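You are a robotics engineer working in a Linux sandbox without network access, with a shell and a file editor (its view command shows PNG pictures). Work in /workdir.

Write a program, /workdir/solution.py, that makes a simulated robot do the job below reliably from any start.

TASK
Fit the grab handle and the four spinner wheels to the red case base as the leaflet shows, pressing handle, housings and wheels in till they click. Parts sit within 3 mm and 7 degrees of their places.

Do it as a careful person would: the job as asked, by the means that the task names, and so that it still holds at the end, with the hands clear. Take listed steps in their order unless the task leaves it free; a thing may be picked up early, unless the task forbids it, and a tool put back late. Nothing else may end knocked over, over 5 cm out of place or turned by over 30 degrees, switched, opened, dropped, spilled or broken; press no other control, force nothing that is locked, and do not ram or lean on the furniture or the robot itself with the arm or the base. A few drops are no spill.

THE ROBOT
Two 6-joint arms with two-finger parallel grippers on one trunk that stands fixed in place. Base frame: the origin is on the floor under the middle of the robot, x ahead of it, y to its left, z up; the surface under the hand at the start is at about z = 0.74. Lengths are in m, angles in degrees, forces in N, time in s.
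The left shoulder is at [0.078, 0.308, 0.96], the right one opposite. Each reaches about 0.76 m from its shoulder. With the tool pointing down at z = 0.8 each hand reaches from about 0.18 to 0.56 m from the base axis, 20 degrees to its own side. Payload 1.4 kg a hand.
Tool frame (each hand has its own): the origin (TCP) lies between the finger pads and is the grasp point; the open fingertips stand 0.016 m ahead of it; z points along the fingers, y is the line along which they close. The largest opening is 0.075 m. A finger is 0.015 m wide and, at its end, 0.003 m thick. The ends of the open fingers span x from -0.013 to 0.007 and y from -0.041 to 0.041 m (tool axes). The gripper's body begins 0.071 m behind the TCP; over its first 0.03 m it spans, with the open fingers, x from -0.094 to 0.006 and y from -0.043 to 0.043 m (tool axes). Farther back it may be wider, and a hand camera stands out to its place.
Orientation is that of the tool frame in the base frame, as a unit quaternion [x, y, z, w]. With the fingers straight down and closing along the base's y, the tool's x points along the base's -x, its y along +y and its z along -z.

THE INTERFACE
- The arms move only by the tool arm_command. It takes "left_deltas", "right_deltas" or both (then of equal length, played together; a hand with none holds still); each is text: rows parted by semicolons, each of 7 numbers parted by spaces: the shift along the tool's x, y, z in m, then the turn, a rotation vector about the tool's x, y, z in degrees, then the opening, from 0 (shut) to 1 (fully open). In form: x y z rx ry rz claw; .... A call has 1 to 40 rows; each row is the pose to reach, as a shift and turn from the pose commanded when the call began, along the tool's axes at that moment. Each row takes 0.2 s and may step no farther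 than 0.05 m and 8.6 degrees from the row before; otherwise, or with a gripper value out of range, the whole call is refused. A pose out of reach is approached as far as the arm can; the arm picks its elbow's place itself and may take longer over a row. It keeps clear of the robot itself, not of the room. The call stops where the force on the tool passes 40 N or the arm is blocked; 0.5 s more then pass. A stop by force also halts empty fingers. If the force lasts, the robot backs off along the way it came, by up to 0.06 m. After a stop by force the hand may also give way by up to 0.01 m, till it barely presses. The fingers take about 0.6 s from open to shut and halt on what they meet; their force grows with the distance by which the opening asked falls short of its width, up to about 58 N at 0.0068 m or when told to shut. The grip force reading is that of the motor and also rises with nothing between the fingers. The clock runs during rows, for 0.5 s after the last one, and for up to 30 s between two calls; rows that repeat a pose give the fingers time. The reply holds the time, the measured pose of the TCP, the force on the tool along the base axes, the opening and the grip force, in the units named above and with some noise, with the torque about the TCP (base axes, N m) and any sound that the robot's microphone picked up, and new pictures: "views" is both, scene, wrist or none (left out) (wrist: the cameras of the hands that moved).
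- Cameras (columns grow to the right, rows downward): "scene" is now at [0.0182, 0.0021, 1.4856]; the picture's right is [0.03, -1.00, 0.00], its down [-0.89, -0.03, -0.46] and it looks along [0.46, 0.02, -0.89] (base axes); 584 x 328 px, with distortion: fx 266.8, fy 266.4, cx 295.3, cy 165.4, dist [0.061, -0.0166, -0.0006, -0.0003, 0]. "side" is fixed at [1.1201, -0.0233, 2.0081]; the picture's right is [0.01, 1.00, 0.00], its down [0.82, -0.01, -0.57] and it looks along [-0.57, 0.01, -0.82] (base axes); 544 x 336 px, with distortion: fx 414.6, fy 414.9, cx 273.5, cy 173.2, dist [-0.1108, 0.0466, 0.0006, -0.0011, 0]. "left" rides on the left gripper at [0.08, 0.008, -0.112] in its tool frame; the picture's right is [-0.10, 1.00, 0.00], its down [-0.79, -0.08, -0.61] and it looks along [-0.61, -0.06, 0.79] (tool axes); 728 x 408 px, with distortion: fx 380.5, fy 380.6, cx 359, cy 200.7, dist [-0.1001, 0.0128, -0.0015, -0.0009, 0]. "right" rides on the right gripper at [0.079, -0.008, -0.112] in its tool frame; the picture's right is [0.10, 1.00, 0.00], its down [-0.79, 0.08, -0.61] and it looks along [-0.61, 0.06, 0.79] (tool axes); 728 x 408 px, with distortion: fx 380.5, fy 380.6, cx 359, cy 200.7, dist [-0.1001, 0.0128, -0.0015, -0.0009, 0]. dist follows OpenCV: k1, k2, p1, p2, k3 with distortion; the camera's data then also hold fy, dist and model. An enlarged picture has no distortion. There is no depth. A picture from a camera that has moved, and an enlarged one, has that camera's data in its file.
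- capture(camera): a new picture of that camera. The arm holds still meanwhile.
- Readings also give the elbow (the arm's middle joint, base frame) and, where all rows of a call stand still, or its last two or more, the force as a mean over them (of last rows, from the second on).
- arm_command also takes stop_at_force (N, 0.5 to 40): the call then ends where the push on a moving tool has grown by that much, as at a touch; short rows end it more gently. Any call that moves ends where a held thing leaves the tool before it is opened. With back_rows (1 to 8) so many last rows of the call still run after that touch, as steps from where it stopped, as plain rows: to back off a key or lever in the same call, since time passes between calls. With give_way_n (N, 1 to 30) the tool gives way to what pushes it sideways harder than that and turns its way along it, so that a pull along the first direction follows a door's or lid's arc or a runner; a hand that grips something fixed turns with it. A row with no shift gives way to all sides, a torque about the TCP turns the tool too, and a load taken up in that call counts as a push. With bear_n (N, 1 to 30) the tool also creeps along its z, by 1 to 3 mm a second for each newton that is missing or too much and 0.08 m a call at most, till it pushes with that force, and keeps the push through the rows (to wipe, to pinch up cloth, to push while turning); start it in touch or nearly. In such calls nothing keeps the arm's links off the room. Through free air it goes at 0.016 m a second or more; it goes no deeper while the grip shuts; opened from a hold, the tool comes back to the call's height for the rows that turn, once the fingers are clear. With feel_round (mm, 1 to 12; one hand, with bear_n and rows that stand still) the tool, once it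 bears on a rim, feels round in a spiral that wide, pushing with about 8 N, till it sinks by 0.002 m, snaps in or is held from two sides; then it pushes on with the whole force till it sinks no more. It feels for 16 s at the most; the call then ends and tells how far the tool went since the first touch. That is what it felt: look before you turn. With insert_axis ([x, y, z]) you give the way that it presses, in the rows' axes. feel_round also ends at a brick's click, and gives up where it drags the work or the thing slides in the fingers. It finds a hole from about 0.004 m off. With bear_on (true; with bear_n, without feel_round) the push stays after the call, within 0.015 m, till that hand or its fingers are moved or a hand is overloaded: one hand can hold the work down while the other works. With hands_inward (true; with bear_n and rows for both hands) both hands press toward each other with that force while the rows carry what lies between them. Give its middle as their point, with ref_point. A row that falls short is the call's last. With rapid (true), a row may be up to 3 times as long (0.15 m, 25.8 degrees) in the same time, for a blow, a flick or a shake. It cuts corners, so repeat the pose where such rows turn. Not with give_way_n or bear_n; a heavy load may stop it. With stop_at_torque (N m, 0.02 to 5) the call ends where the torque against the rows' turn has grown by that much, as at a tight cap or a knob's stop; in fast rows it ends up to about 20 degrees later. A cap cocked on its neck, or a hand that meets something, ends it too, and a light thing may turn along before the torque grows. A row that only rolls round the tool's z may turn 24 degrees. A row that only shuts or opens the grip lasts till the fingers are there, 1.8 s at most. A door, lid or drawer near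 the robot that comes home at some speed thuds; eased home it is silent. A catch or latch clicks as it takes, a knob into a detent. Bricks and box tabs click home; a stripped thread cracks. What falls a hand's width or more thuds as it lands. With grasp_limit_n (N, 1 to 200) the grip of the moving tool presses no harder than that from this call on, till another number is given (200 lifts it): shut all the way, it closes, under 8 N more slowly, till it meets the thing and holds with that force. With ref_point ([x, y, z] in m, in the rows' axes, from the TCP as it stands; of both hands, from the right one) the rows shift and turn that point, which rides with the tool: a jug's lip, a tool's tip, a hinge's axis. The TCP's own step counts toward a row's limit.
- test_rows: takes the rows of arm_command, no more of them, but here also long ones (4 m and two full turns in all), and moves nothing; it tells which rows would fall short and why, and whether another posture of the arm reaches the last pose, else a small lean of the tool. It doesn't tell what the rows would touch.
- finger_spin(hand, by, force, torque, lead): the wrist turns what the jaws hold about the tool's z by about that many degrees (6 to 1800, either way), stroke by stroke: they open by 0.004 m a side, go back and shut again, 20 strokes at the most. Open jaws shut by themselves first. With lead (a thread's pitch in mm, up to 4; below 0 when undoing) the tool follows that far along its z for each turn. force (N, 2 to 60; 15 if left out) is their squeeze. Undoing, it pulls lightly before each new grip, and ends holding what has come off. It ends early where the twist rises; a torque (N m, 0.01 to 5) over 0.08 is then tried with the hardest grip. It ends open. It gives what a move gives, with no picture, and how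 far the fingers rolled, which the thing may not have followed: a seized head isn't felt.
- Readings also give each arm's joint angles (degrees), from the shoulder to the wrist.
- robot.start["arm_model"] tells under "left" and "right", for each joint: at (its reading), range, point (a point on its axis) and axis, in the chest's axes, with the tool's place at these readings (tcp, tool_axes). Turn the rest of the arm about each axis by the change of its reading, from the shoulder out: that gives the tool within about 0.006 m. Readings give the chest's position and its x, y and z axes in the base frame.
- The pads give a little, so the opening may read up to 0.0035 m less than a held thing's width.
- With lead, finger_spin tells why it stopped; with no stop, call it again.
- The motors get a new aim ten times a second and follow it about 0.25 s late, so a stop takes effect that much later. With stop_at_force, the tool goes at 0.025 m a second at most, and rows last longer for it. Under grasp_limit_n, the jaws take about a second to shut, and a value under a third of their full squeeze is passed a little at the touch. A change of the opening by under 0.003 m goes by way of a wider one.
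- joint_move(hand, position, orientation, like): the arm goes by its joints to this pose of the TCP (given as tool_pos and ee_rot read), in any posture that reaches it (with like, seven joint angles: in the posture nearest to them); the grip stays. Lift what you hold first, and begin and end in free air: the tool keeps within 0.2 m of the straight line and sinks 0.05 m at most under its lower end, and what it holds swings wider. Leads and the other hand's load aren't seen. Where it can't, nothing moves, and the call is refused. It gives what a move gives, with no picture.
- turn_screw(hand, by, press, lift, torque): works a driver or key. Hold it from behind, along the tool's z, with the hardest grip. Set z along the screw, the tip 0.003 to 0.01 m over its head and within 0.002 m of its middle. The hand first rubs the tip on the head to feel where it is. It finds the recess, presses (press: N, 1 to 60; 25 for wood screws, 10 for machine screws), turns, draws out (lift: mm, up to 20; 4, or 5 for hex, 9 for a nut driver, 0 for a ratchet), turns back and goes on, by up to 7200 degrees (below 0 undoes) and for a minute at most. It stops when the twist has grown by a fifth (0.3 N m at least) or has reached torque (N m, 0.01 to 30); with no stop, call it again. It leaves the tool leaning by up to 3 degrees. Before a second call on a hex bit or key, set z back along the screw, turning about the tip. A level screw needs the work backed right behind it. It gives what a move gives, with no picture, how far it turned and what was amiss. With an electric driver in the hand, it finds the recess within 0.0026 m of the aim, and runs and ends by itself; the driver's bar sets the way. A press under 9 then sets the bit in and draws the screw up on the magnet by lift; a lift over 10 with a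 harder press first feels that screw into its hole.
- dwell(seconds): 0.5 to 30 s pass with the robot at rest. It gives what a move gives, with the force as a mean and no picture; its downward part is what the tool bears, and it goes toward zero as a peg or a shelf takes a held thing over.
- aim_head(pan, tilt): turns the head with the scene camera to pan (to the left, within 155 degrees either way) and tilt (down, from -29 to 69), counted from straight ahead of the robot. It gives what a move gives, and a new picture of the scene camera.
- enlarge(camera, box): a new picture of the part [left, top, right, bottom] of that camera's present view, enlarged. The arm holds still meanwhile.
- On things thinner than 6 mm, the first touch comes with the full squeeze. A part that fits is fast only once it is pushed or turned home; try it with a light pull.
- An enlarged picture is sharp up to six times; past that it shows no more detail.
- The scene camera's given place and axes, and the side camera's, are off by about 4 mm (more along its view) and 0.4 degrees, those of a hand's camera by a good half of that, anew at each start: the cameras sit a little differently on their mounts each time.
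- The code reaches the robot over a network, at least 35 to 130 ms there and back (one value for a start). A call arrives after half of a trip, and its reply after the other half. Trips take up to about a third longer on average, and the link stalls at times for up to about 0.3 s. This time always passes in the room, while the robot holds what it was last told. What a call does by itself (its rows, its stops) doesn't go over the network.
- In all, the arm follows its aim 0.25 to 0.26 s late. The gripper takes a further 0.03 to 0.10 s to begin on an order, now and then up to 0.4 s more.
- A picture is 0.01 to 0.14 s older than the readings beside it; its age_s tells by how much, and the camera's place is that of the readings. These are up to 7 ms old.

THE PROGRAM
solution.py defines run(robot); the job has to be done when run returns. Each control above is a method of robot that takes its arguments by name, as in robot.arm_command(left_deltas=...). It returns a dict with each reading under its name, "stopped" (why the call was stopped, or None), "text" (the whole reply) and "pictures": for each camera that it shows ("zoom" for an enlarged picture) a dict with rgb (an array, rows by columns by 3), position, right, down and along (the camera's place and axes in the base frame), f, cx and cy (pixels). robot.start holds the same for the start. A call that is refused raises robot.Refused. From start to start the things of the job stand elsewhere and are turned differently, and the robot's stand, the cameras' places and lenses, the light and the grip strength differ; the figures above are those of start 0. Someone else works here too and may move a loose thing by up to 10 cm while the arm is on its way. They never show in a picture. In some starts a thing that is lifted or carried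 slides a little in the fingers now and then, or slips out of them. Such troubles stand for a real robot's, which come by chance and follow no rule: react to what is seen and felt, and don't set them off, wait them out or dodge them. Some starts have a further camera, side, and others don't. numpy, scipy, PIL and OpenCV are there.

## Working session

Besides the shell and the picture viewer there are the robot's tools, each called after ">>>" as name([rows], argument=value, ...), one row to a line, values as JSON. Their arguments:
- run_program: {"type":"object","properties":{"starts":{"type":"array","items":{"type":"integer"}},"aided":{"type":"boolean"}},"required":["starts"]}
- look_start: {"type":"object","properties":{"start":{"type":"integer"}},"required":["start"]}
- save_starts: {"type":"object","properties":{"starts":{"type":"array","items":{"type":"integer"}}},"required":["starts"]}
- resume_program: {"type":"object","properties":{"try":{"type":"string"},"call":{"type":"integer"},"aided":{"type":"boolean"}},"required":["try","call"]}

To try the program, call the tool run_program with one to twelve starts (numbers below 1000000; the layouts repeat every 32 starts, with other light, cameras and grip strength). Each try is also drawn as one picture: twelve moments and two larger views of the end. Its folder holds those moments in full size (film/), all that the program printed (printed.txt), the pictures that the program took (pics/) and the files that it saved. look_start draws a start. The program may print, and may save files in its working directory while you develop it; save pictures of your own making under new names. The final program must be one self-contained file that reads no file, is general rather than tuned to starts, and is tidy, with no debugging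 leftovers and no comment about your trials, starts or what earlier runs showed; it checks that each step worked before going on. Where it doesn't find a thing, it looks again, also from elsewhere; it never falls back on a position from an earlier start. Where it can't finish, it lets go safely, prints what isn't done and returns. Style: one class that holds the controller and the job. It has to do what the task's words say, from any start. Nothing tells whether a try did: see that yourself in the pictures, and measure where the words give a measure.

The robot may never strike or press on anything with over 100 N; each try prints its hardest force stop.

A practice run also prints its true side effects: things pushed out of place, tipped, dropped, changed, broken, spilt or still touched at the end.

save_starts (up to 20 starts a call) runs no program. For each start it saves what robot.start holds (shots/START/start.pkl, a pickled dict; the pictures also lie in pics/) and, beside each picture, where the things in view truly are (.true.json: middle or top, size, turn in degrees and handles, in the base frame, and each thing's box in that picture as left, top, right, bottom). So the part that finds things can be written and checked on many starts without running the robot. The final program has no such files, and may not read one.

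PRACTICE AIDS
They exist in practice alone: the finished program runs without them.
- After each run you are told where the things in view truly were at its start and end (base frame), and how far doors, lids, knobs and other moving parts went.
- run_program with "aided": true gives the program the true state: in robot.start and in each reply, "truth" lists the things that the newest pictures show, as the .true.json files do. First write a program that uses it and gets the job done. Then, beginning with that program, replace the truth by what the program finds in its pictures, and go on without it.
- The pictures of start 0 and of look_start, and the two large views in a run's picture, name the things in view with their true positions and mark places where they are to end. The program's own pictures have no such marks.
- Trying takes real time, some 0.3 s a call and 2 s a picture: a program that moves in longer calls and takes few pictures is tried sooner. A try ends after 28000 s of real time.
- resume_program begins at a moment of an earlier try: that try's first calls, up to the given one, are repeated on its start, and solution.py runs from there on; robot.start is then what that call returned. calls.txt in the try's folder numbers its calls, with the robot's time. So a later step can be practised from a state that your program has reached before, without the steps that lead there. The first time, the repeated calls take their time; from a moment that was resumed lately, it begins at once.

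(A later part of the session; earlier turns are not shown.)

```bash
cd /workdir; cat src/f_planning.py
```

```text
# ---------------------------------------------------------------- room for the hand

CELL = 2.5 * MM
MAP_CORNER, MAP_CELLS = np.array([0.1, -0.75]), np.array([330, 600])
MAP_PLACES = np.dstack([MAP_CORNER + CELL * (np.indices(MAP_CELLS).transpose(1, 2, 0) + 0.5), np.full(MAP_CELLS, TABLE_Z)])
LEVELS = np.r_[np.arange(0, 56), np.arange(56, 160, 5)]
BACK_OFF, HOVER = 0.025, 0.05
PARKED = {hand: np.radians([45 * side, -35, 135, 40, 0, 0]) for hand, side in SIDE.items()}


def hand_points(side):
    """Rows of place, radius and the way that the point goes with the opening; for the fingers and for the body."""
    depths, back, front, thick = np.transpose(FINGER)
    rungs = np.r_[16, 12, np.arange(6.6, -50, -7)]
    rim = [(np.interp(z, depths, edge), z) for edge in (back, front) for z in rungs] + [(1.5, 16)]
    fingers = [(x, way * (1 + share * (np.interp(z, depths, thick) + LEAST_PLAY / MM - 1)), z, 0, way)
               for (x, z), share, way in product(rim, (0, 0.5, 1), (1, -1))]
    across = np.linspace(-94, 8, 7)
    rail = [(x, y, z, 0, 0) for x, y, z in product(across, np.linspace(-43, 43, 6), (-71, -101))
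            if z == -71 or abs(y) == 43 or x in (-94, 8)]
    slides = [(x + 3, way * y, -58, 0, way) for x, y, way in product(across, (4, 30), (1, -1))]
    camera = [(x, side * y, z, 0, 0) for x, y, z in product((74, 89, 104), (-6, 22), (-138, -122, -106))]
    round_parts = [(x, 8 * side, -128, 10, 0) for x in (10, 30, 50)] + [(-44, 0, z, 31, 0) for z in (-110, -135)]
    return [np.array(rows) * (MM, MM, MM, MM, 1) for rows in (fingers, rail + slides + camera + round_parts)]


HAND_POINTS = {hand: hand_points(side) for hand, side in SIDE.items()}
LINE_OF_SIGHT = np.linspace((25, 0, -20), (70, 0, -95), 7) * MM


def hand_spheres(hand, q, widths, root=np.eye(4)):
    """Where the fingers' points are, where the spheres of hand and forearm are, and their radii."""
    T, places, axes = arm_chain(hand, q)
    T = root @ T
    fingers, body = (apply(T, rows[:, :3]) + (widths / 2 * T[:, :3, 1].T).T[:, None] * rows[:, 4:] for rows in HAND_POINTS[hand])
    arm = np.stack([places[4], places[4] + 0.072 * axes[4], *np.linspace(places[3], places[2], 5)], axis=1)
    return fingers, np.hstack([body, apply(root, arm)]), np.r_[HAND_POINTS[hand][1][:, 3], 0.042, 0.04, [0.048] * 5]


def cells_of(points):
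    return tuple(np.moveaxis(np.clip(((points[..., :2] - MAP_CORNER) / CELL).astype(int), 0, MAP_CELLS - 1), -1, 0))


def arm_mask(view, hand, q):
    """The pixels of a view that an arm may cover."""
    fingers, spheres, radii = hand_spheres(hand, q[None], np.array([FULL_OPENING]))
    T, places, _ = arm_chain(hand, q)
    body = spheres[0, radii < 0.04]
    ahead = apply(inv(T), body)[:, 0] > 0.009
    cube = 0.04 * np.array(list(product((-1, 1), repeat=3)))
    limbs = [np.vstack([a + cube, b + cube]) for a, b in zip(places[1:], places[2:])]
    return widened(filled([pixels_of(view, points) for points in (fingers[0], body[ahead], body[~ahead], *limbs)], view.size), 25)


def table_map(view):
    """Which cells are table, and heights that are safe to assume for what a survey hasn't accounted for."""
    pixels = np.rint(pixels_of(view, MAP_PLACES)).astype(int)
    column, row = np.moveaxis(np.clip(pixels, 0, view.size - 1), -1, 0)
    table = view.table[row, column] & (pixels[..., 0] == column) & (pixels[..., 1] == row)
    strange = opened(~view.shown & ~view.veiled & ~widened(~view.table, 25), 11)
    before_table = np.maximum.accumulate(table[::-1], axis=0)[::-1]
    heights = np.where(before_table, 0.1 * (table & strange[row, column]), 0.39)
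    heights[(MAP_PLACES[..., 0] < 0.172) & (np.abs(MAP_PLACES[..., 1]) < 0.45)] = 0.135
    return table, np.float32(heights)


def relief(heights, things):
    """A map of heights over the table with things (kind and pose) added."""
    heights = heights.copy()
    for kind, T in things:
        points = apply(T, kind.points)
        np.maximum.at(heights, cells_of(points), points[:, 2] - TABLE_Z)
    return cv2.morphologyEx(heights, cv2.MORPH_CLOSE, np.ones((3, 3), np.uint8))


def distance_field(heights):
    """For each level over each cell, the distance to the nearest thing that stands on the table."""
    field = np.empty((len(LEVELS), *MAP_CELLS), np.float32)
    across, up = np.full(MAP_CELLS, 999, np.float32), np.zeros(MAP_CELLS, np.float32)
    for k, (level, step) in enumerate(zip(LEVELS, np.diff(LEVELS, prepend=0))):
        flat = np.minimum(cv2.distanceTransform(np.uint8(heights <= (level + 0.1) * CELL), cv2.DIST_L2, 3), 999)
        up += step
        slant = cv2.magnitude(across, up)
        nearer = flat <= slant
        np.copyto(across, flat, where=nearer)
        np.copyto(up, 0, where=nearer)
        field[k] = np.minimum(flat, slant) * CELL
    return field


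def clearance(field, points):
    level = np.searchsorted(LEVELS, np.maximum(points[..., 2] - TABLE_Z, 0) / CELL, 'right') - 1
    return field[(level, *cells_of(points))]


def posture(room, hand, T):
    return joints_for(hand, inv(room.roots[hand]) @ T)


def hand_room(room, hand, q, widths):
    """The fingers' clearances, their height over the table, and the least clearance of all else."""
    fingers, spheres, radii = hand_spheres(hand, q, widths, room.roots[hand])
    body = np.minimum(clearance(room.field, spheres), spheres[..., 2] - TABLE_Z) - radii
    return clearance(room.field, fingers), fingers[..., 2].min(axis=1) - TABLE_Z, body.min(axis=1)


def stance_risks(room, hand, poses, widths):
    """How risky it is to bring the tool to each pose and away again; infinite where it can't be done."""
    risks = np.full(len(poses), np.inf)
    tilt = np.arccos(np.clip(-poses[:, 2, 2], -1, 1))
    upright = np.flatnonzero((tilt < 80 * DEG) & (poses[:, 1, 3] * SIDE[hand] > -0.27) & (widths <= WIDEST_GRIP))
    for use in np.array_split(upright, len(upright) // 4000 + 1):
        back = backed(poses[use], BACK_OFF)
        q = posture(room, hand, np.array([poses[use], back, raised(poses[use], 0.035), raised(back, HOVER)]))
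        slack = np.minimum(joint_room(q), 85 * DEG - np.abs(q[..., 4])).min(axis=0)
        elbow = q[:3, :, 2].min(axis=0)
        keep = (slack > 7 * DEG) & (elbow > STRETCHED + 2 * DEG)
        use, slack, elbow, q = use[keep], slack[keep], elbow[keep], q[:, keep]
        fingers, height, body = hand_room(room, hand, q[0], widths[use])
        fingers_back, _, body_back = hand_room(room, hand, q[1], widths[use])
        fingers, body = np.minimum(fingers, fingers_back), np.minimum(body, body_back)
        touching = np.sum(fingers == 0, axis=1)
        outlook = clearance(room.field, apply(poses[use], LINE_OF_SIGHT)).min(axis=1)
        risk = (5 * ramp(fingers.min(axis=1), 8 * MM, 0) ** 2 + 1.5 * touching + 8 * ramp(height, 4 * MM, -4 * MM) ** 2
                + 8 * ramp(body, 16 * MM, 0) ** 2 + 5 * ramp(slack, 20 * DEG, 4 * DEG) ** 2
                + 10 * ramp(elbow, 62 * DEG, STRETCHED) ** 2 + 3 * ramp(outlook, 8 * MM, 0)
                + (tilt[use] / (45 * DEG)) ** 2 + 8 * ramp(tilt[use], 57 * DEG, 80 * DEG))
        for mishap in room.mishaps:
            risk += 4 * np.exp(-np.sum(((poses[use] - mishap)[:, :3] / (0.6, 0.6, 0.6, 0.03)) ** 2, axis=(1, 2)))
        risks[use] = np.where((touching < 9) & (height > -4 * MM) & (body > 2 * MM), risk, np.inf)
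    return risks


def route(room, hand, start, goal, width, load):
    """Postures from start to goal: the shortest way by the joints that keeps hand and load (points) well clear."""
    best, least = None, np.inf
    for first, last, detour in product((0, 0.04, 0.09, 0.16), (0, 0.04, 0.09, 0.16), (False, True)):
        stops = posture(room, hand, np.array([start, raised(start, first), raised(goal, last), goal]))
        stops = np.clip(np.insert(stops, 2, PARKED[hand], axis=0) if detour else stops, *JOINT_RANGE.T)
        q = paced(hand, stops[0], stops[np.r_[False, norm(np.diff(stops[:-1], axis=0), axis=1) > 1e-6, True]], 0.04)
        fine = paced(hand, stops[0], q, 0.015)
        fingers, height, body = hand_room(room, hand, fine, np.full(len(fine), width))
        carried = apply(room.roots[hand] @ tool_pose(hand, fine), load)
        carried = np.minimum(clearance(room.field, carried), carried[..., 2] - TABLE_Z)
        gaps = np.min([fingers.min(axis=1), height, body, carried.min(axis=1)], axis=0)
        cost = len(q) + 20 * np.sum(ramp(gaps, 0.035, 0) ** 3)
        if cost < least and gaps.min() >= min(4 * MM, gaps[0], gaps[-1]):
            best, least = q, cost
    return best


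def table_margin(table):
    return cv2.distanceTransform(np.uint8(table), cv2.DIST_L2, 3) * CELL


def free_spots(room, count=12):
    """Places on the table, well apart, with room to set a part down."""
    x, y, _ = MAP_PLACES.T.swapaxes(1, 2)
    gap = np.minimum(room.field[0], table_margin(room.table)) * ((x > 0.23) & (x < 0.6) & (np.abs(y) < 0.48))
    merit = np.where(gap > 0.042, np.minimum(gap, 0.075) - 0.04 * np.hypot(x - 0.36, y), 0)
    spots = []
    while len(spots) < count and merit.max() > 0:
        spot = MAP_PLACES[np.unravel_index(merit.argmax(), merit.shape)]
        merit[np.hypot(x - spot[0], y - spot[1]) < 0.1] = 0
        spots.append(spot)
    return np.reshape(spots, (-1, 3))


def free_shifts(room, kind, T, count=20):
    """Shifts by which a part can slide toward open table without meeting anything or nearing the edge."""
    points = apply(T, kind.points[::25])
    steps = rz(AROUND)[:, None, :, 0] * np.arange(0, 0.245, 0.01)[:, None]
    middles = points.mean(axis=0) + steps
    touching = np.mean(clearance(room.field, points + steps[:, :, None]) < 2 * MM, axis=2)
    margin = table_margin(room.table)[cells_of(middles)]
    free = np.minimum.accumulate((touching < touching[0, 0] + 0.02) & (margin > min(margin[0, 0], 0.045) - 4 * MM), axis=1)
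    merit = np.minimum(room.field[0][cells_of(middles)], 0.08) - 0.1 * np.hypot(middles[..., 0] - 0.4, middles[..., 1] / 2)
    ends = free & (np.arange(free.shape[1]) % 4 == 3)
    return steps[ends][np.argsort(-merit[ends])[:count]]


# ---------------------------------------------------------------- choosing grips and stations

RELAY_RISK, DRAG_RISK, FAIR_RISK = 3.0, 5.0, 6.0
NO_PLAN = Record(risk=np.inf, way_in=np.inf)
MOST_SWIVEL = 35 * DEG
SKEWS = np.radians([20, -20, 35, -35, 50, -50, 62, -62])
FINGERTIPS = np.array([1.5, 0, 16]) * MM
LEANS = np.array([rz(way) @ ry(tilt * DEG) @ rz(roll) @ ry(np.pi)
                  for tilt in (0, 15, 30, 45, 57) for way in AROUND[::2 if tilt else 24] for roll in AROUND])


def weigh(room, hands, stations, grips):
    """The risk for each pose of a part, each hand and each grip."""
    poses, widths = (stations[:, None] @ grips.poses).reshape(-1, 4, 4), np.tile(grips.widths, len(stations))
    return np.stack([stance_risks(room, hand, poses, widths).reshape(len(stations), -1) for hand in hands], axis=1)


def least_risks(room, kind, poses):
    """The least risk of taking up a part, for each of some poses."""
    return np.min(weigh(room, SIDE, poses, kind.grips) + kind.grips.risks, axis=(1, 2))


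def crown_of(kind, T):
    """The top of a part over its middle."""
    points = apply(T, kind.points)
    middle = points.mean(axis=0)
    return np.r_[middle[:2], points[norm(points[:, :2] - middle[:2], axis=1) < 7 * MM, 2].max()]


def hovering(stance):
    """Where the tool waits over a stance; lower if the camera is underneath, so that the part stays in its view."""
    return raised(backed(stance, BACK_OFF), HOVER * (1 + 0.5 * min(stance[2, 0], 0)))


def askew(poses, widths, skew):
    """Tool poses turned about the upright through their pads, and the widths to open for.

    Fingers that shut from there turn the part on the table, till they hold it as the grip was meant to.
    """
    wider = (widths + 22 * MM * np.abs(np.sin(skew))) / np.cos(skew)
    return turned_about(poses, (poses @ PADS)[..., :3, 3], skew), wider


def by_sort(risks, grips):
    return np.minimum.reduceat(risks, np.flatnonzero(np.diff(grips.sorts, prepend=-1)), axis=-1)


def plan_ahead(room, grips, stations):
    """Fills in the risk that is still to come once a part rests at each station.

    Gives, for each hand and grip, the risk to come once the part is held that way.
    """
    risks = by_sort(weigh(room, SIDE, np.array([station.pose for station in stations]), grips), grips)
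    final = np.array([station.final for station in stations])
    toll = np.array([station.toll for station in stations])
    onward = np.where(final, toll, np.inf)
    for _ in range(4):
        held = (risks + onward[:, None, None]).min(axis=0)
        onward = toll + np.where(final, 0, (risks + by_sort(grips.risks, grips) + held).min(axis=(1, 2)))
    for station, risk in zip(stations, onward):
        station.onward = risk
    return held[:, grips.sorts]


def table_stations(kind, spots):
    """Ways to set a part down between two grips."""
    return [Record(pose=shifted(rest, spot), seat=None, final=False, toll=RELAY_RISK + 1.5 * min(k, 2))
            for k, rests in enumerate(kind.rests[:3]) for rest in rests[::2] for spot in spots]
```

```bash
cd /workdir; sed -n 1,470p src/g_control.py
```

```text
# ---------------------------------------------------------------- the controller and the job

HEAD_FIELD = np.array([-1, -0.31, 0.9, 0.45])
WRIST_BOX = [100, 0, 620, 292]
WRIST_CAMERA = {hand: pose(rz((90 + 5.62 * side) * DEG) @ rx(-37.74 * DEG), (0.08, 0.008 * side, -0.112))
                for hand, side in SIDE.items()}
STIFFNESS = np.array([80, 80, 80, 10, 10, 10.0])
FRICTION_LAG = np.radians([0.3, 0.7, 0.45, 0.45, 0.45, 0.45])
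STICK_SLIP = np.radians([0.15, 0.2, 0.25, 0.13, 0.12, 0.1])

# The filter's state has rows of six: the base's twist, then for each arm its joints' offsets, gains and play,
# the twists of its root and its camera, and a drift of the tool that fades as the arm moves on.
ARM_ROWS = {'left': slice(1, 7), 'right': slice(7, 13)}
ARM_SCATTER = np.array([[2 * DEG] * 6, [0.012] * 6, np.radians([0.2, 0.03, 0.03, 0.03, 0.1, 0.1]),
                        [7 * MM] * 3 + [0.6 * DEG] * 3, [2 * MM, 2 * MM, 3.5 * MM] + [0.25 * DEG] * 3,
                        [0.8 * MM] * 3 + [0.2 * DEG] * 3])
MID_JOINTS = np.radians([0, 25, 90, 55, 0, 0])
MID_TABLE = pose(p=(0.4, 0, 0.8))

MOST_MOVES, MOST_SETBACKS_IN_A_ROW = 80, 10


def require(condition, trouble):
    """Breaks off the present move; the job goes on from a new survey."""
    if not condition:
        raise RuntimeError(trouble)


def looking_at(hand, target, yaw, tilt, distance):
    """The tool pose that has a target in the middle of the wrist view."""
    R, mount = rz(yaw * DEG) @ ry(np.pi - tilt * DEG), WRIST_CAMERA[hand]
    return pose(R, target - R @ apply(mount, distance * rx(14 * DEG)[:, 2]))


class Assembler:
    def __init__(self, robot):
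        self.robot = robot
        self.reading = robot.start
        self.aim = {hand: self.joints(hand) for hand in SIDE}
        self.opening = {hand: FULL_OPENING for hand in SIDE}
        self.lag = {hand: np.array([-FRICTION_LAG, FRICTION_LAG]) for hand in SIDE}
        self.state = np.zeros((13, 6))
        self.cover = np.diag(np.vstack([np.zeros(6), ARM_SCATTER, ARM_SCATTER]).ravel() ** 2)
        self.last_look = dict(self.aim)
        self.tiles = []
        self.base_origin = None
        self.label = 0.0
        self.things = []
        self.clicks = np.zeros(len(STACK_PLACES), int)
        self.swivels = np.zeros(len(STACK_PLACES))
        self.held = None
        self.stance = None
        self.rescues = 8
        self.maps = {}
        self.room = Record(field=None, roots=None, table=None, clutter=None, mishaps=[])

    # ------------------------------------------------------------ readings and the arms' true places

    def call(self, control, **arguments):
        reply = getattr(self.robot, control)(**arguments)
        if 'left_tool_pos' in reply:
            self.reading = reply
        self.count_clicks(str(reply.get('heard')))
        return reply

    def count_clicks(self, heard):
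        """Books catches that snap in or pop out to the stack that a hand is nearest to."""
        change = heard.count('snap') - heard.count('pop')
        if change and self.base_origin is not None:
            tool = min((inv(self.base()) @ self.tool(hand) for hand in SIDE), key=lambda T: norm(T[:3, 3]))
            self.clicks[stack_of(tool)] = max(self.clicks[stack_of(tool)] + change, 0)

    def joints(self, hand):
        """The joint readings, sharpened by the finer reading of the tool's place."""
        a, side = self.reading[hand + '_joint angles'], SIDE[hand]
        q = np.radians([-side * a[0], a[1], a[3], a[4], side * (a[5] - 90), -side * a[6]])
        J, miss = jacobian(hand, q, np.zeros(3))[:3], self.reading[hand + '_tool_pos'] - tool_pose(hand, q)[:3, 3]
        return q + J.T @ np.linalg.solve(J @ J.T + 0.002 * np.eye(3), miss)

    def links(self, hand, state=None):
        """The joint readings, less the play that each joint has taken up on its last way."""
        q, play = self.joints(hand), (self.state if state is None else state)[ARM_ROWS[hand]][2]
        return q - play * np.tanh((self.aim[hand] - q) / (0.15 * DEG))

    def tool(self, hand, state=None):
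        offset, gain, *_, drift = (self.state if state is None else state)[ARM_ROWS[hand]]
        q = self.links(hand, state)
        return nudge(self.root(hand, state) @ tool_pose(hand, q + offset + gain * (q - MID_JOINTS)), drift)

    def root(self, hand, state=None):
        return nudge(MID_TABLE, (self.state if state is None else state)[ARM_ROWS[hand]][3]) @ inv(MID_TABLE)

    def mount(self, hand, state=None):
        return nudge(WRIST_CAMERA[hand], (self.state if state is None else state)[ARM_ROWS[hand]][4])

    def camera(self, hand, state=None):
        return self.tool(hand, state) @ self.mount(hand, state)

    def base(self, state=None):
        return nudge(self.base_origin, (self.state if state is None else state)[0])

    def readings_at(self, hand, q):
        """What the joints read, play aside, when they truly stand at some angles."""
        offset, gain = self.state[ARM_ROWS[hand]][:2]
        return (q - offset + gain * MID_JOINTS) / (1 + gain)

    def solve(self, hand, T):
        """The joint readings at which the tool truly stands at T."""
        drift = nudge(np.eye(4), self.state[ARM_ROWS[hand]][5])
        return self.readings_at(hand, joints_for(hand, inv(self.root(hand)) @ T @ inv(drift)))

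    # ------------------------------------------------------------ moving

    def send(self, hand, aims):
        """Commands a row of joint aims."""
        while len(aims):
            twists = twist_to(tool_pose(hand, self.aim[hand]), tool_pose(hand, aims[:40]))
            twists = twists[np.maximum.accumulate(norm(twists[:, 3:], axis=1)) < 150 * DEG]
            rows = np.c_[twists[:, :3], twists[:, 3:] / DEG, np.full(len(twists), self.opening[hand] / FULL_OPENING)]
            text = ';'.join(' '.join(f'{value:.6f}' for value in row) for row in rows)
            stop = self.call('arm_command', views='none', **{hand + '_deltas': text})['stopped']
            self.aim[hand], aims = self.joints(hand) if stop else aims[len(rows) - 1], aims[len(rows):]
            require(not stop, f'the {hand} arm stopped: {stop}')

    def fix_aim(self, hand):
        """Makes the commanded pose known again, by commanding the present one. Only in free air."""
        T = tool_pose(hand, self.joints(hand))
        with suppress(self.robot.Refused):
            q = self.joints(hand)
            self.call('joint_move', hand=hand, position=T[:3, 3].tolist(), like=self.reading[hand + '_joint angles'],
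                      orientation=Rotation.from_matrix(T[:3, :3]).as_quat().tolist())
            self.aim[hand] = q

    def follow(self, hand, goals):
        """Leads the joints through goals, making up for their friction and play; a joint with no way to go rests."""
        leads = self.lag[hand] + np.outer((-1, 1), self.state[ARM_ROWS[hand]][2])
        first = at = self.links(hand)
        aim, aims, way = self.aim[hand], [], np.zeros(6)
        for goal in np.clip(goals, *JOINT_RANGE.T):
            goes = np.abs(goal - at) > 0.04 * DEG
            way = np.where(goes, np.sign(goal - at), way)
            aim, at = np.where(goes, goal + np.where(way > 0, leads[1], leads[0]), aim), np.where(goes, goal, at)
            aims.append(aim)
        self.send(hand, paced(hand, self.aim[hand], aims))
        lag = self.aim[hand] - self.joints(hand)
        learnt = ((at - first) * way > 1.5 * DEG) & (np.abs(lag) < 3 * FRICTION_LAG)
        self.lag[hand] += 0.25 * (learnt & (way == [[-1], [1]])) * (lag - self.lag[hand])

    def glide(self, hand, *poses, pace=0.015):
        """Moves the tool in straight lines through some poses."""
        steps = [straight_line(A, B, pace) for A, B in zip([self.tool(hand), *poses], poses)]
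        self.follow(hand, self.solve(hand, np.vstack(steps)))

    def travel(self, hand, goal):
        """Moves the tool to a pose by the joints, over whatever is in the way."""
        load = apply(self.held.grip, self.held.item.kind.points[::60]) if self.holds(hand) else np.zeros((1, 3))
        way = route(self.map_room(), hand, self.tool(hand), goal, self.reading[hand + '_width'], load)
        require(way is not None, f'no free way for the {hand} arm')
        self.follow(hand, self.readings_at(hand, way))

    def set_opening(self, hand, opening):
        self.opening[hand] = min(opening, FULL_OPENING)
        self.send(hand, self.aim[hand][None])

    def trim(self, hand, T, point, slack, tries=4):
        """Small steps of as few joints as will do, till a point of the tool is as near its goal as slack allows.

        slack is the covariance of the errors that may stay, in the robot's axes. Gives the error in those terms.
        """
        weight, last = np.linalg.cholesky(inv(slack)).T, np.inf
        for attempt in range(tries + 1):
            now = self.tool(hand)
            error = weight @ np.r_[apply(T, point) - apply(now, point), rotvec(T[:3, :3] @ now[:3, :3].T)]
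            J = weight @ jacobian(hand, self.joints(hand), point)
            steps = [use * (np.linalg.pinv(J * use) @ error) for use in product((0, 1), repeat=6)]
            step = min(steps, key=lambda s: np.sum((error - J @ s) ** 2) + np.sum((J * STICK_SLIP * (s != 0)) ** 2))
            blocked = norm(error) > max(3, 0.75 * last)
            if norm(error) < 1 or attempt == tries or blocked or not step.any():
                return norm(error)
            last = norm(error)
            self.follow(hand, (self.links(hand) + step)[None])

    def press(self, hand, point, force):
        """Aims the soft joints so that a point of the tool bears down with a force."""
        q = self.joints(hand)
        bend = -force * jacobian(hand, q, point)[2] / STIFFNESS
        aim = q + bend + np.tanh(bend / FRICTION_LAG) * FRICTION_LAG
        self.send(hand, np.vstack([joint_line(hand, self.aim[hand], aim, 0.01), aim]))

    def ease(self, hand):
        """Takes the strain off the joints."""
        self.send(hand, joint_line(hand, self.aim[hand], self.joints(hand), 0.015))

    # ------------------------------------------------------------ seeing with a hand's camera

    def wrist_view(self, hand):
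        view = make_view(self.call('enlarge', camera=hand, box=WRIST_BOX)['pictures']['zoom'])
        q = self.joints(hand)
        kept = 0.97 * np.exp(-norm(q - self.last_look[hand]) / (25 * DEG))
        self.last_look[hand] = q
        drift = np.arange(6) + 6 * (ARM_ROWS[hand].stop - 1)
        self.state.ravel()[drift] *= kept
        self.cover[drift] *= kept
        self.cover[:, drift] *= kept
        self.cover[drift, drift] += (1 - kept ** 2) * ARM_SCATTER[5] ** 2
        view.hand, view.pose, view.fingers = hand, self.camera(hand), finger_shape(self.reading[hand + '_width'], pad=1.0)
        view.screens = [apply(inv(self.mount(hand)), view.fingers.faces)]
        return view

    def forecast(self, predict):
        """A pose that depends on the filter's state, its derivative and its covariance."""
        T = predict(self.state)
        steps = 1e-5 * np.eye(self.state.size).reshape(-1, *self.state.shape)
        J = 1e5 * twist_to(T, np.array([predict(self.state + step) for step in steps])).T
        return T, J, J @ self.cover @ J.T + spread(0.1 * MM, 0.03 * DEG)

    def learn(self, view, shape, predict, least, guesses=1):
        """Fits a shape about where the filter expects it in a view, and updates the filter if the fit has that support."""
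        before = self.state
        T, J, cover = self.forecast(predict)
        for twist in [np.zeros(6), *np.random.default_rng(0).multivariate_normal(np.zeros(6), 2 * cover, guesses - 1)]:
            found = fit_shape(view, shape, nudge(T, twist), cover, view.screens, passes=4)
            if found.support >= least:
                break
        else:
            return False
        for _ in range(2):
            gain = self.cover @ J.T @ inv(cover)
            self.state = before + (gain @ (twist_to(T, found.pose) + J @ (self.state - before).ravel())).reshape(-1, 6)
            T, J, cover = self.forecast(predict)
        gain = self.cover @ J.T @ inv(cover)
        self.cover = self.cover - gain @ (cover - inv(inv(cover) + found.information)) @ gain.T
        view.pose = self.camera(view.hand)
        return True

    def see_fingers(self, view):
        bare = Record(**{**vars(view), 'screens': []})
        return self.learn(bare, finger_shape(self.reading[view.hand + '_width']),
                          lambda state: inv(self.mount(view.hand, state)), 0.5)

    def loosen_base(self, shift):
        self.cover[:6, :6] += np.diag([shift, shift, 0, 0, 0, shift / 0.2]) ** 2

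    def work(self):
        """The shape of the base with the parts on it."""
        return solid(BASE.shape, *[moved(item.kind.shape, self.seat_of(item)) for item in self.seated()])

    def see_base(self, view, guesses=1):
        return self.learn(view, self.work(), lambda state: inv(self.camera(view.hand, state)) @ self.base(state), 0.38, guesses)

    def see_held(self, view):
        """Measures how the held part sits in the fingers, between which it may have slid or swung."""
        shape, mount = self.held.item.kind.shape, self.mount(view.hand)
        screens = [*view.screens, apply(inv(view.pose) @ self.base(), self.work().faces)]

        def fit(grip, shift, swing, passes):
            cover = spread((shift, 0.6 * shift, shift), (1.5 * DEG, swing, 1.5 * DEG), inv(grip) @ PADS)
            return fit_shape(view, shape, inv(mount) @ grip, cover, screens, passes)
        found = fit(self.held.grip, 1.2 * MM, 2 * DEG, 4)
        for turns in (ry(np.radians(np.arange(-105, 106, 15))), rz(np.radians(np.arange(-48, 49, 8)))):
            if found.support < 0.85 * max(self.held.support, 0.45):
                grips = PADS @ pose(turns) @ inv(PADS) @ self.held.grip
                best = max((fit(grip, 4 * MM, 8 * DEG, 3) for grip in grips), key=lambda other: other.support)
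                best = fit(mount @ best.pose, 1.2 * MM, 2 * DEG, 4)
                found = best if best.support > 1.12 * found.support else found
        self.held.support = found.support * (found.support > 0.33)
        if self.held.support:
            self.held.grip = mount @ found.pose
            view.screens = [*view.screens, apply(found.pose, shape.faces)]

    def see_steady(self, hand):
        """A view in which the held part sits much as it did before."""
        view, before = self.wrist_view(hand), self.held.grip
        self.see_held(view)
        slid = twist_to(before, self.held.grip)
        require(self.held.support, f'can\'t make out the {self.held.item.kind.name} in the hand')
        require(norm(slid[:3]) < 7 * MM and norm(slid[3:]) < 10 * DEG, f'the {self.held.item.kind.name} slid in the fingers')
        return view

    def see_work(self, hand):
        """One look at the held part and the base together. From some sides the base is out of the picture."""
        view = self.see_steady(hand)
        self.loosen_base(0.2 * MM)
        if len(edge_samples(view, self.work(), inv(view.pose) @ self.base(), view.screens).edge) > 90:
            self.find_base(view)

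    def find_base(self, view):
        """Fits the base; if need be, with more doubt about the arm's joints and the base's place."""
        offsets = np.arange(6) + 6 * ARM_ROWS[view.hand].start
        for doubt in (1, 2):
            if self.see_base(view):
                return
            self.cover[offsets, offsets] += (0.4 * doubt * DEG) ** 2
            self.loosen_base(3 * doubt * MM)
        require(self.see_base(view, 8), 'the base isn\'t where it was')

    def see_part(self, view, item, T, cover):
        """The pose of a part that should be near T, and the support for it."""
        others = [apply(inv(view.pose) @ self.place(other), other.kind.shape.faces) for other in self.things
                  if other is not item and other.kind is not LEAFLET]
        found = fit_shape(view, item.kind.shape, inv(view.pose) @ T, cover, [*view.screens, *others], passes=4)
        return Record(pose=view.pose @ found.pose, support=found.support)

    # ------------------------------------------------------------ what is where

    def seated(self, stack=None):
        """The parts on the base, or on one of its stacks, from the bottom up."""
        parts = [item for item in self.things if item.seat is not None and stack in (None, stack_of(item.seat))]
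        return sorted(parts, key=lambda item: item.seat[2, 3])

    def swivel_of(self, item):
        return self.swivels[stack_of(item.seat)] * (item.kind in SWIVELLING)

    def seat_of(self, item):
        return swivelled(item.seat, self.swivel_of(item))

    def note_swivel(self, item, yaw):
        if item.kind in SWIVELLING:
            self.swivels[stack_of(item.seat)] = (yaw + np.pi) % (2 * np.pi) - np.pi

    def place(self, item):
        return item.pose if item.seat is None else self.base() @ self.seat_of(item)

    def clicks_owed(self, stack):
        return sum(item.kind.clicks for item in self.seated(stack)) - self.clicks[stack]

    def fitted(self, item):
        """Whether a part needs no more work. The top part of a stack answers for those under it."""
        if item.seat is None:
            return False
        stack = stack_of(item.seat)
        return item is not self.seated(stack)[-1] or self.clicks_owed(stack) <= 0 and abs(self.swivel_of(item)) < 4 * DEG

    def left_to_fit(self, kind):
        return kind.count - sum(item.kind is kind and self.fitted(item) for item in self.things)

    def missing(self, kind):
        items = self.things + ([self.held.item] if self.held else [])
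        return kind.count - sum(item.kind is kind for item in items)

    def forget(self, item):
        self.things = [other for other in self.things if other is not item]

    def holds(self, hand):
        return self.held is not None and self.held.hand == hand

    # ------------------------------------------------------------ surveying the table

    def park(self, hand):
        if self.room.field is None:
            self.follow(hand, joint_line(hand, self.joints(hand), PARKED[hand], 0.04))
        elif self.holds(hand):
            self.travel(hand, pose(ry(np.pi), (0.34, 0.36 * SIDE[hand], 0.89)))
        elif norm(self.joints(hand) - PARKED[hand]) > 12 * DEG:
            self.travel(hand, tool_pose(hand, PARKED[hand]))
            self.fix_aim(hand)

    def head_view(self):
        if not self.tiles:
            self.tiles = tiles_of(self.call('aim_head', pan=0, tilt=56)['pictures']['scene'], HEAD_FIELD)
        view = make_view(joined([self.call('enlarge', camera='scene', box=box)['pictures']['zoom'] for box in self.tiles], HEAD_FIELD))
        prepare_search(view, np.any([arm_mask(view, hand, self.joints(hand)) for hand in SIDE], axis=0))
        return view

    def level_at(self, view, pixel):
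        """The height of what a part that shows at a pixel rests on."""
        for item in self.things:
            if item.kind.top and covers(item, ground(view, pixel, TABLE_Z + item.kind.top + 12 * MM)):
                return TABLE_Z + item.kind.top
        return TABLE_Z

    def track(self, view, kinds):
        """Checks that the loose things of some kinds are still in their places, and looks for those that aren't."""
        for item in [item for item in self.things if item.kind in kinds and item.seat is None]:
            fit = examine(view, item.kind, item.pose)
            if fit.quality > max(0.2, 0.7 * item.quality) and fit.in_sight > 0.5:
                level = self.level_at(view, pixels_of(view, apply(fit.pose, item.kind.middle))) if item.kind in PARTS else TABLE_Z
                item.pose, item.quality = set_down(view, item.kind, fit.pose, level), fit.quality
            elif fit.in_sight > 0.5:
                self.forget(item)
                continue
            account_for(view, item.kind, item.pose)
        self.find(view, kinds)

    def find(self, view, kinds):
        wanted = [kind for kind in kinds for _ in range(self.missing(kind))]
        for fit in search(view, wanted, self.level_at if kinds[0] in PARTS else lambda *_: TABLE_Z):
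            self.things.append(Record(kind=fit.kind, pose=fit.pose, quality=fit.quality, seat=None))

    def shows_seated(self, view, base, item, swivels):
        """Whether the head's view shows a part on its seat at one of some swivels; the base's pose is the view's."""
        others = [BASE.shape, *[moved(other.kind.shape, self.seat_of(other)) for other in self.seated() if other is not item]]
        screens, fits = [apply(base, solid(*others).faces)], []
        for swivel in swivels if item.kind in SWIVELLING else [0]:
            T = swivelled(item.seat, swivel)
            found = fit_shape(view, item.kind.shape, base @ T, level_spread(T, 0.7 * MM, 1.5 * MM, 1 * DEG, 4 * DEG), screens)
            fits.append((found.support, swivel + yaw_between(T, inv(base) @ found.pose)))
        support, swivel = max(fits)
        if support > 0.28 and abs(swivel - self.swivel_of(item)) > (4.5 if item.kind is WHEEL else 9) * DEG:
            self.note_swivel(item, swivel)
        return support > 0.28

    def audit(self, view):
        """Checks that the top part of each stack is still there, and whether a missing part sits on it."""
        base = fit_shape(view, self.work(), inv(view.pose) @ self.base_origin, resting_spread(BASE, self.base_origin), view.screens)
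        for stack, kinds in enumerate(STACK_KINDS):
            column = pixels_of(view, apply(self.base_origin, STACK_PLACES[stack] + np.outer((0, 0.07), Z_AXIS)))
            if base.support < 0.28 or view.veiled[widened(filled([column], view.size), 41)].any():
                continue
            parts, shows = self.seated(stack), partial(self.shows_seated, view, base.pose)
            if parts and not (shows(parts[-1], [self.swivel_of(parts[-1])]) or shows(parts[-1], AROUND)):
                self.forget(parts[-1])
            elif len(parts) < len(kinds) and self.missing(kinds[len(parts)]):
                seat = kinds[len(parts)].seats[stack % 4]
                item = Record(kind=kinds[len(parts)], pose=self.base() @ seat, quality=0.0, seat=seat)
                if shows(item, AROUND):
                    self.things.append(item)

    def note_base(self):
        """Takes the base's place from the survey, keeping its front and what the filter has learnt."""
        require(not self.missing(BASE), 'can\'t find the base')
        T = next(item.pose for item in self.things if item.kind is BASE)
        T = pose(rz(np.arctan2(T[1, 0], T[0, 0])), (*T[:2, 3], TABLE_Z))
        if self.base_origin is None:
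            self.base_origin = T
        T = T @ pose(rz(np.pi * (T[:3, 0] @ self.base_origin[:3, 0] < 0)))
        moved_by = norm(twist_to(self.base_origin, T) * (1, 1, 1, 0.2, 0.2, 0.2))
        if moved_by > 2 * MM:
            self.base_origin = T
            self.loosen_base(min(moved_by, 3 * MM))

    def survey(self):
        for hand in SIDE:
            self.park(hand)
        view = self.head_view()
        if self.seated():
            self.audit(view)
        bare = view.screens
        for item in self.seated():
            T = self.base_origin @ self.seat_of(item)
            account_for(view, item.kind, T)
            view.screens = [*view.screens, apply(inv(view.pose) @ T, item.kind.shape.faces)]
        self.track(view, [BASE])
        self.note_base()
        view.screens = [*bare, view.screens[-1]]
        for kinds in ([LEAFLET], STANDS, [HANDLE, HOUSING, WHEEL], [FORK]):
            self.track(view, kinds)
        self.room.table, self.room.clutter = table_map(view)
        self.maps = {}
        self.map_room()
        return view

    def room_with(self, things):
        return Record(**{**vars(self.room), 'field': distance_field(relief(self.room.clutter, things))})

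    def map_room(self, leaving=None):
        """Works out the clearances for the things as they stand, or as if one of them weren't there."""
        things = [(item.kind, self.place(item)) for item in self.things if item is not leaving]
        key = b''.join(T.tobytes() for _, T in things)
        if key not in self.maps:
            self.maps = dict([*self.maps.items()][-1:]) | {key: self.room_with(things).field}
        self.room.field, self.room.roots = self.maps[key], {hand: self.root(hand) for hand in SIDE}
        return self.room

    def look_from(self, hand, target, outlooks):
        """Takes a wrist view of a target from the first outlook (yaw, tilt, distance) with room for the hand."""
        poses = np.array([looking_at(hand, target, yaw * SIDE[hand], tilt, distance) for yaw, tilt, distance in outlooks])
        free = np.flatnonzero(stance_risks(self.room, hand, poses, np.full(len(poses), WIDEST_GRIP)) < 3)
        if len(free):
            self.travel(hand, poses[free[0]])
```

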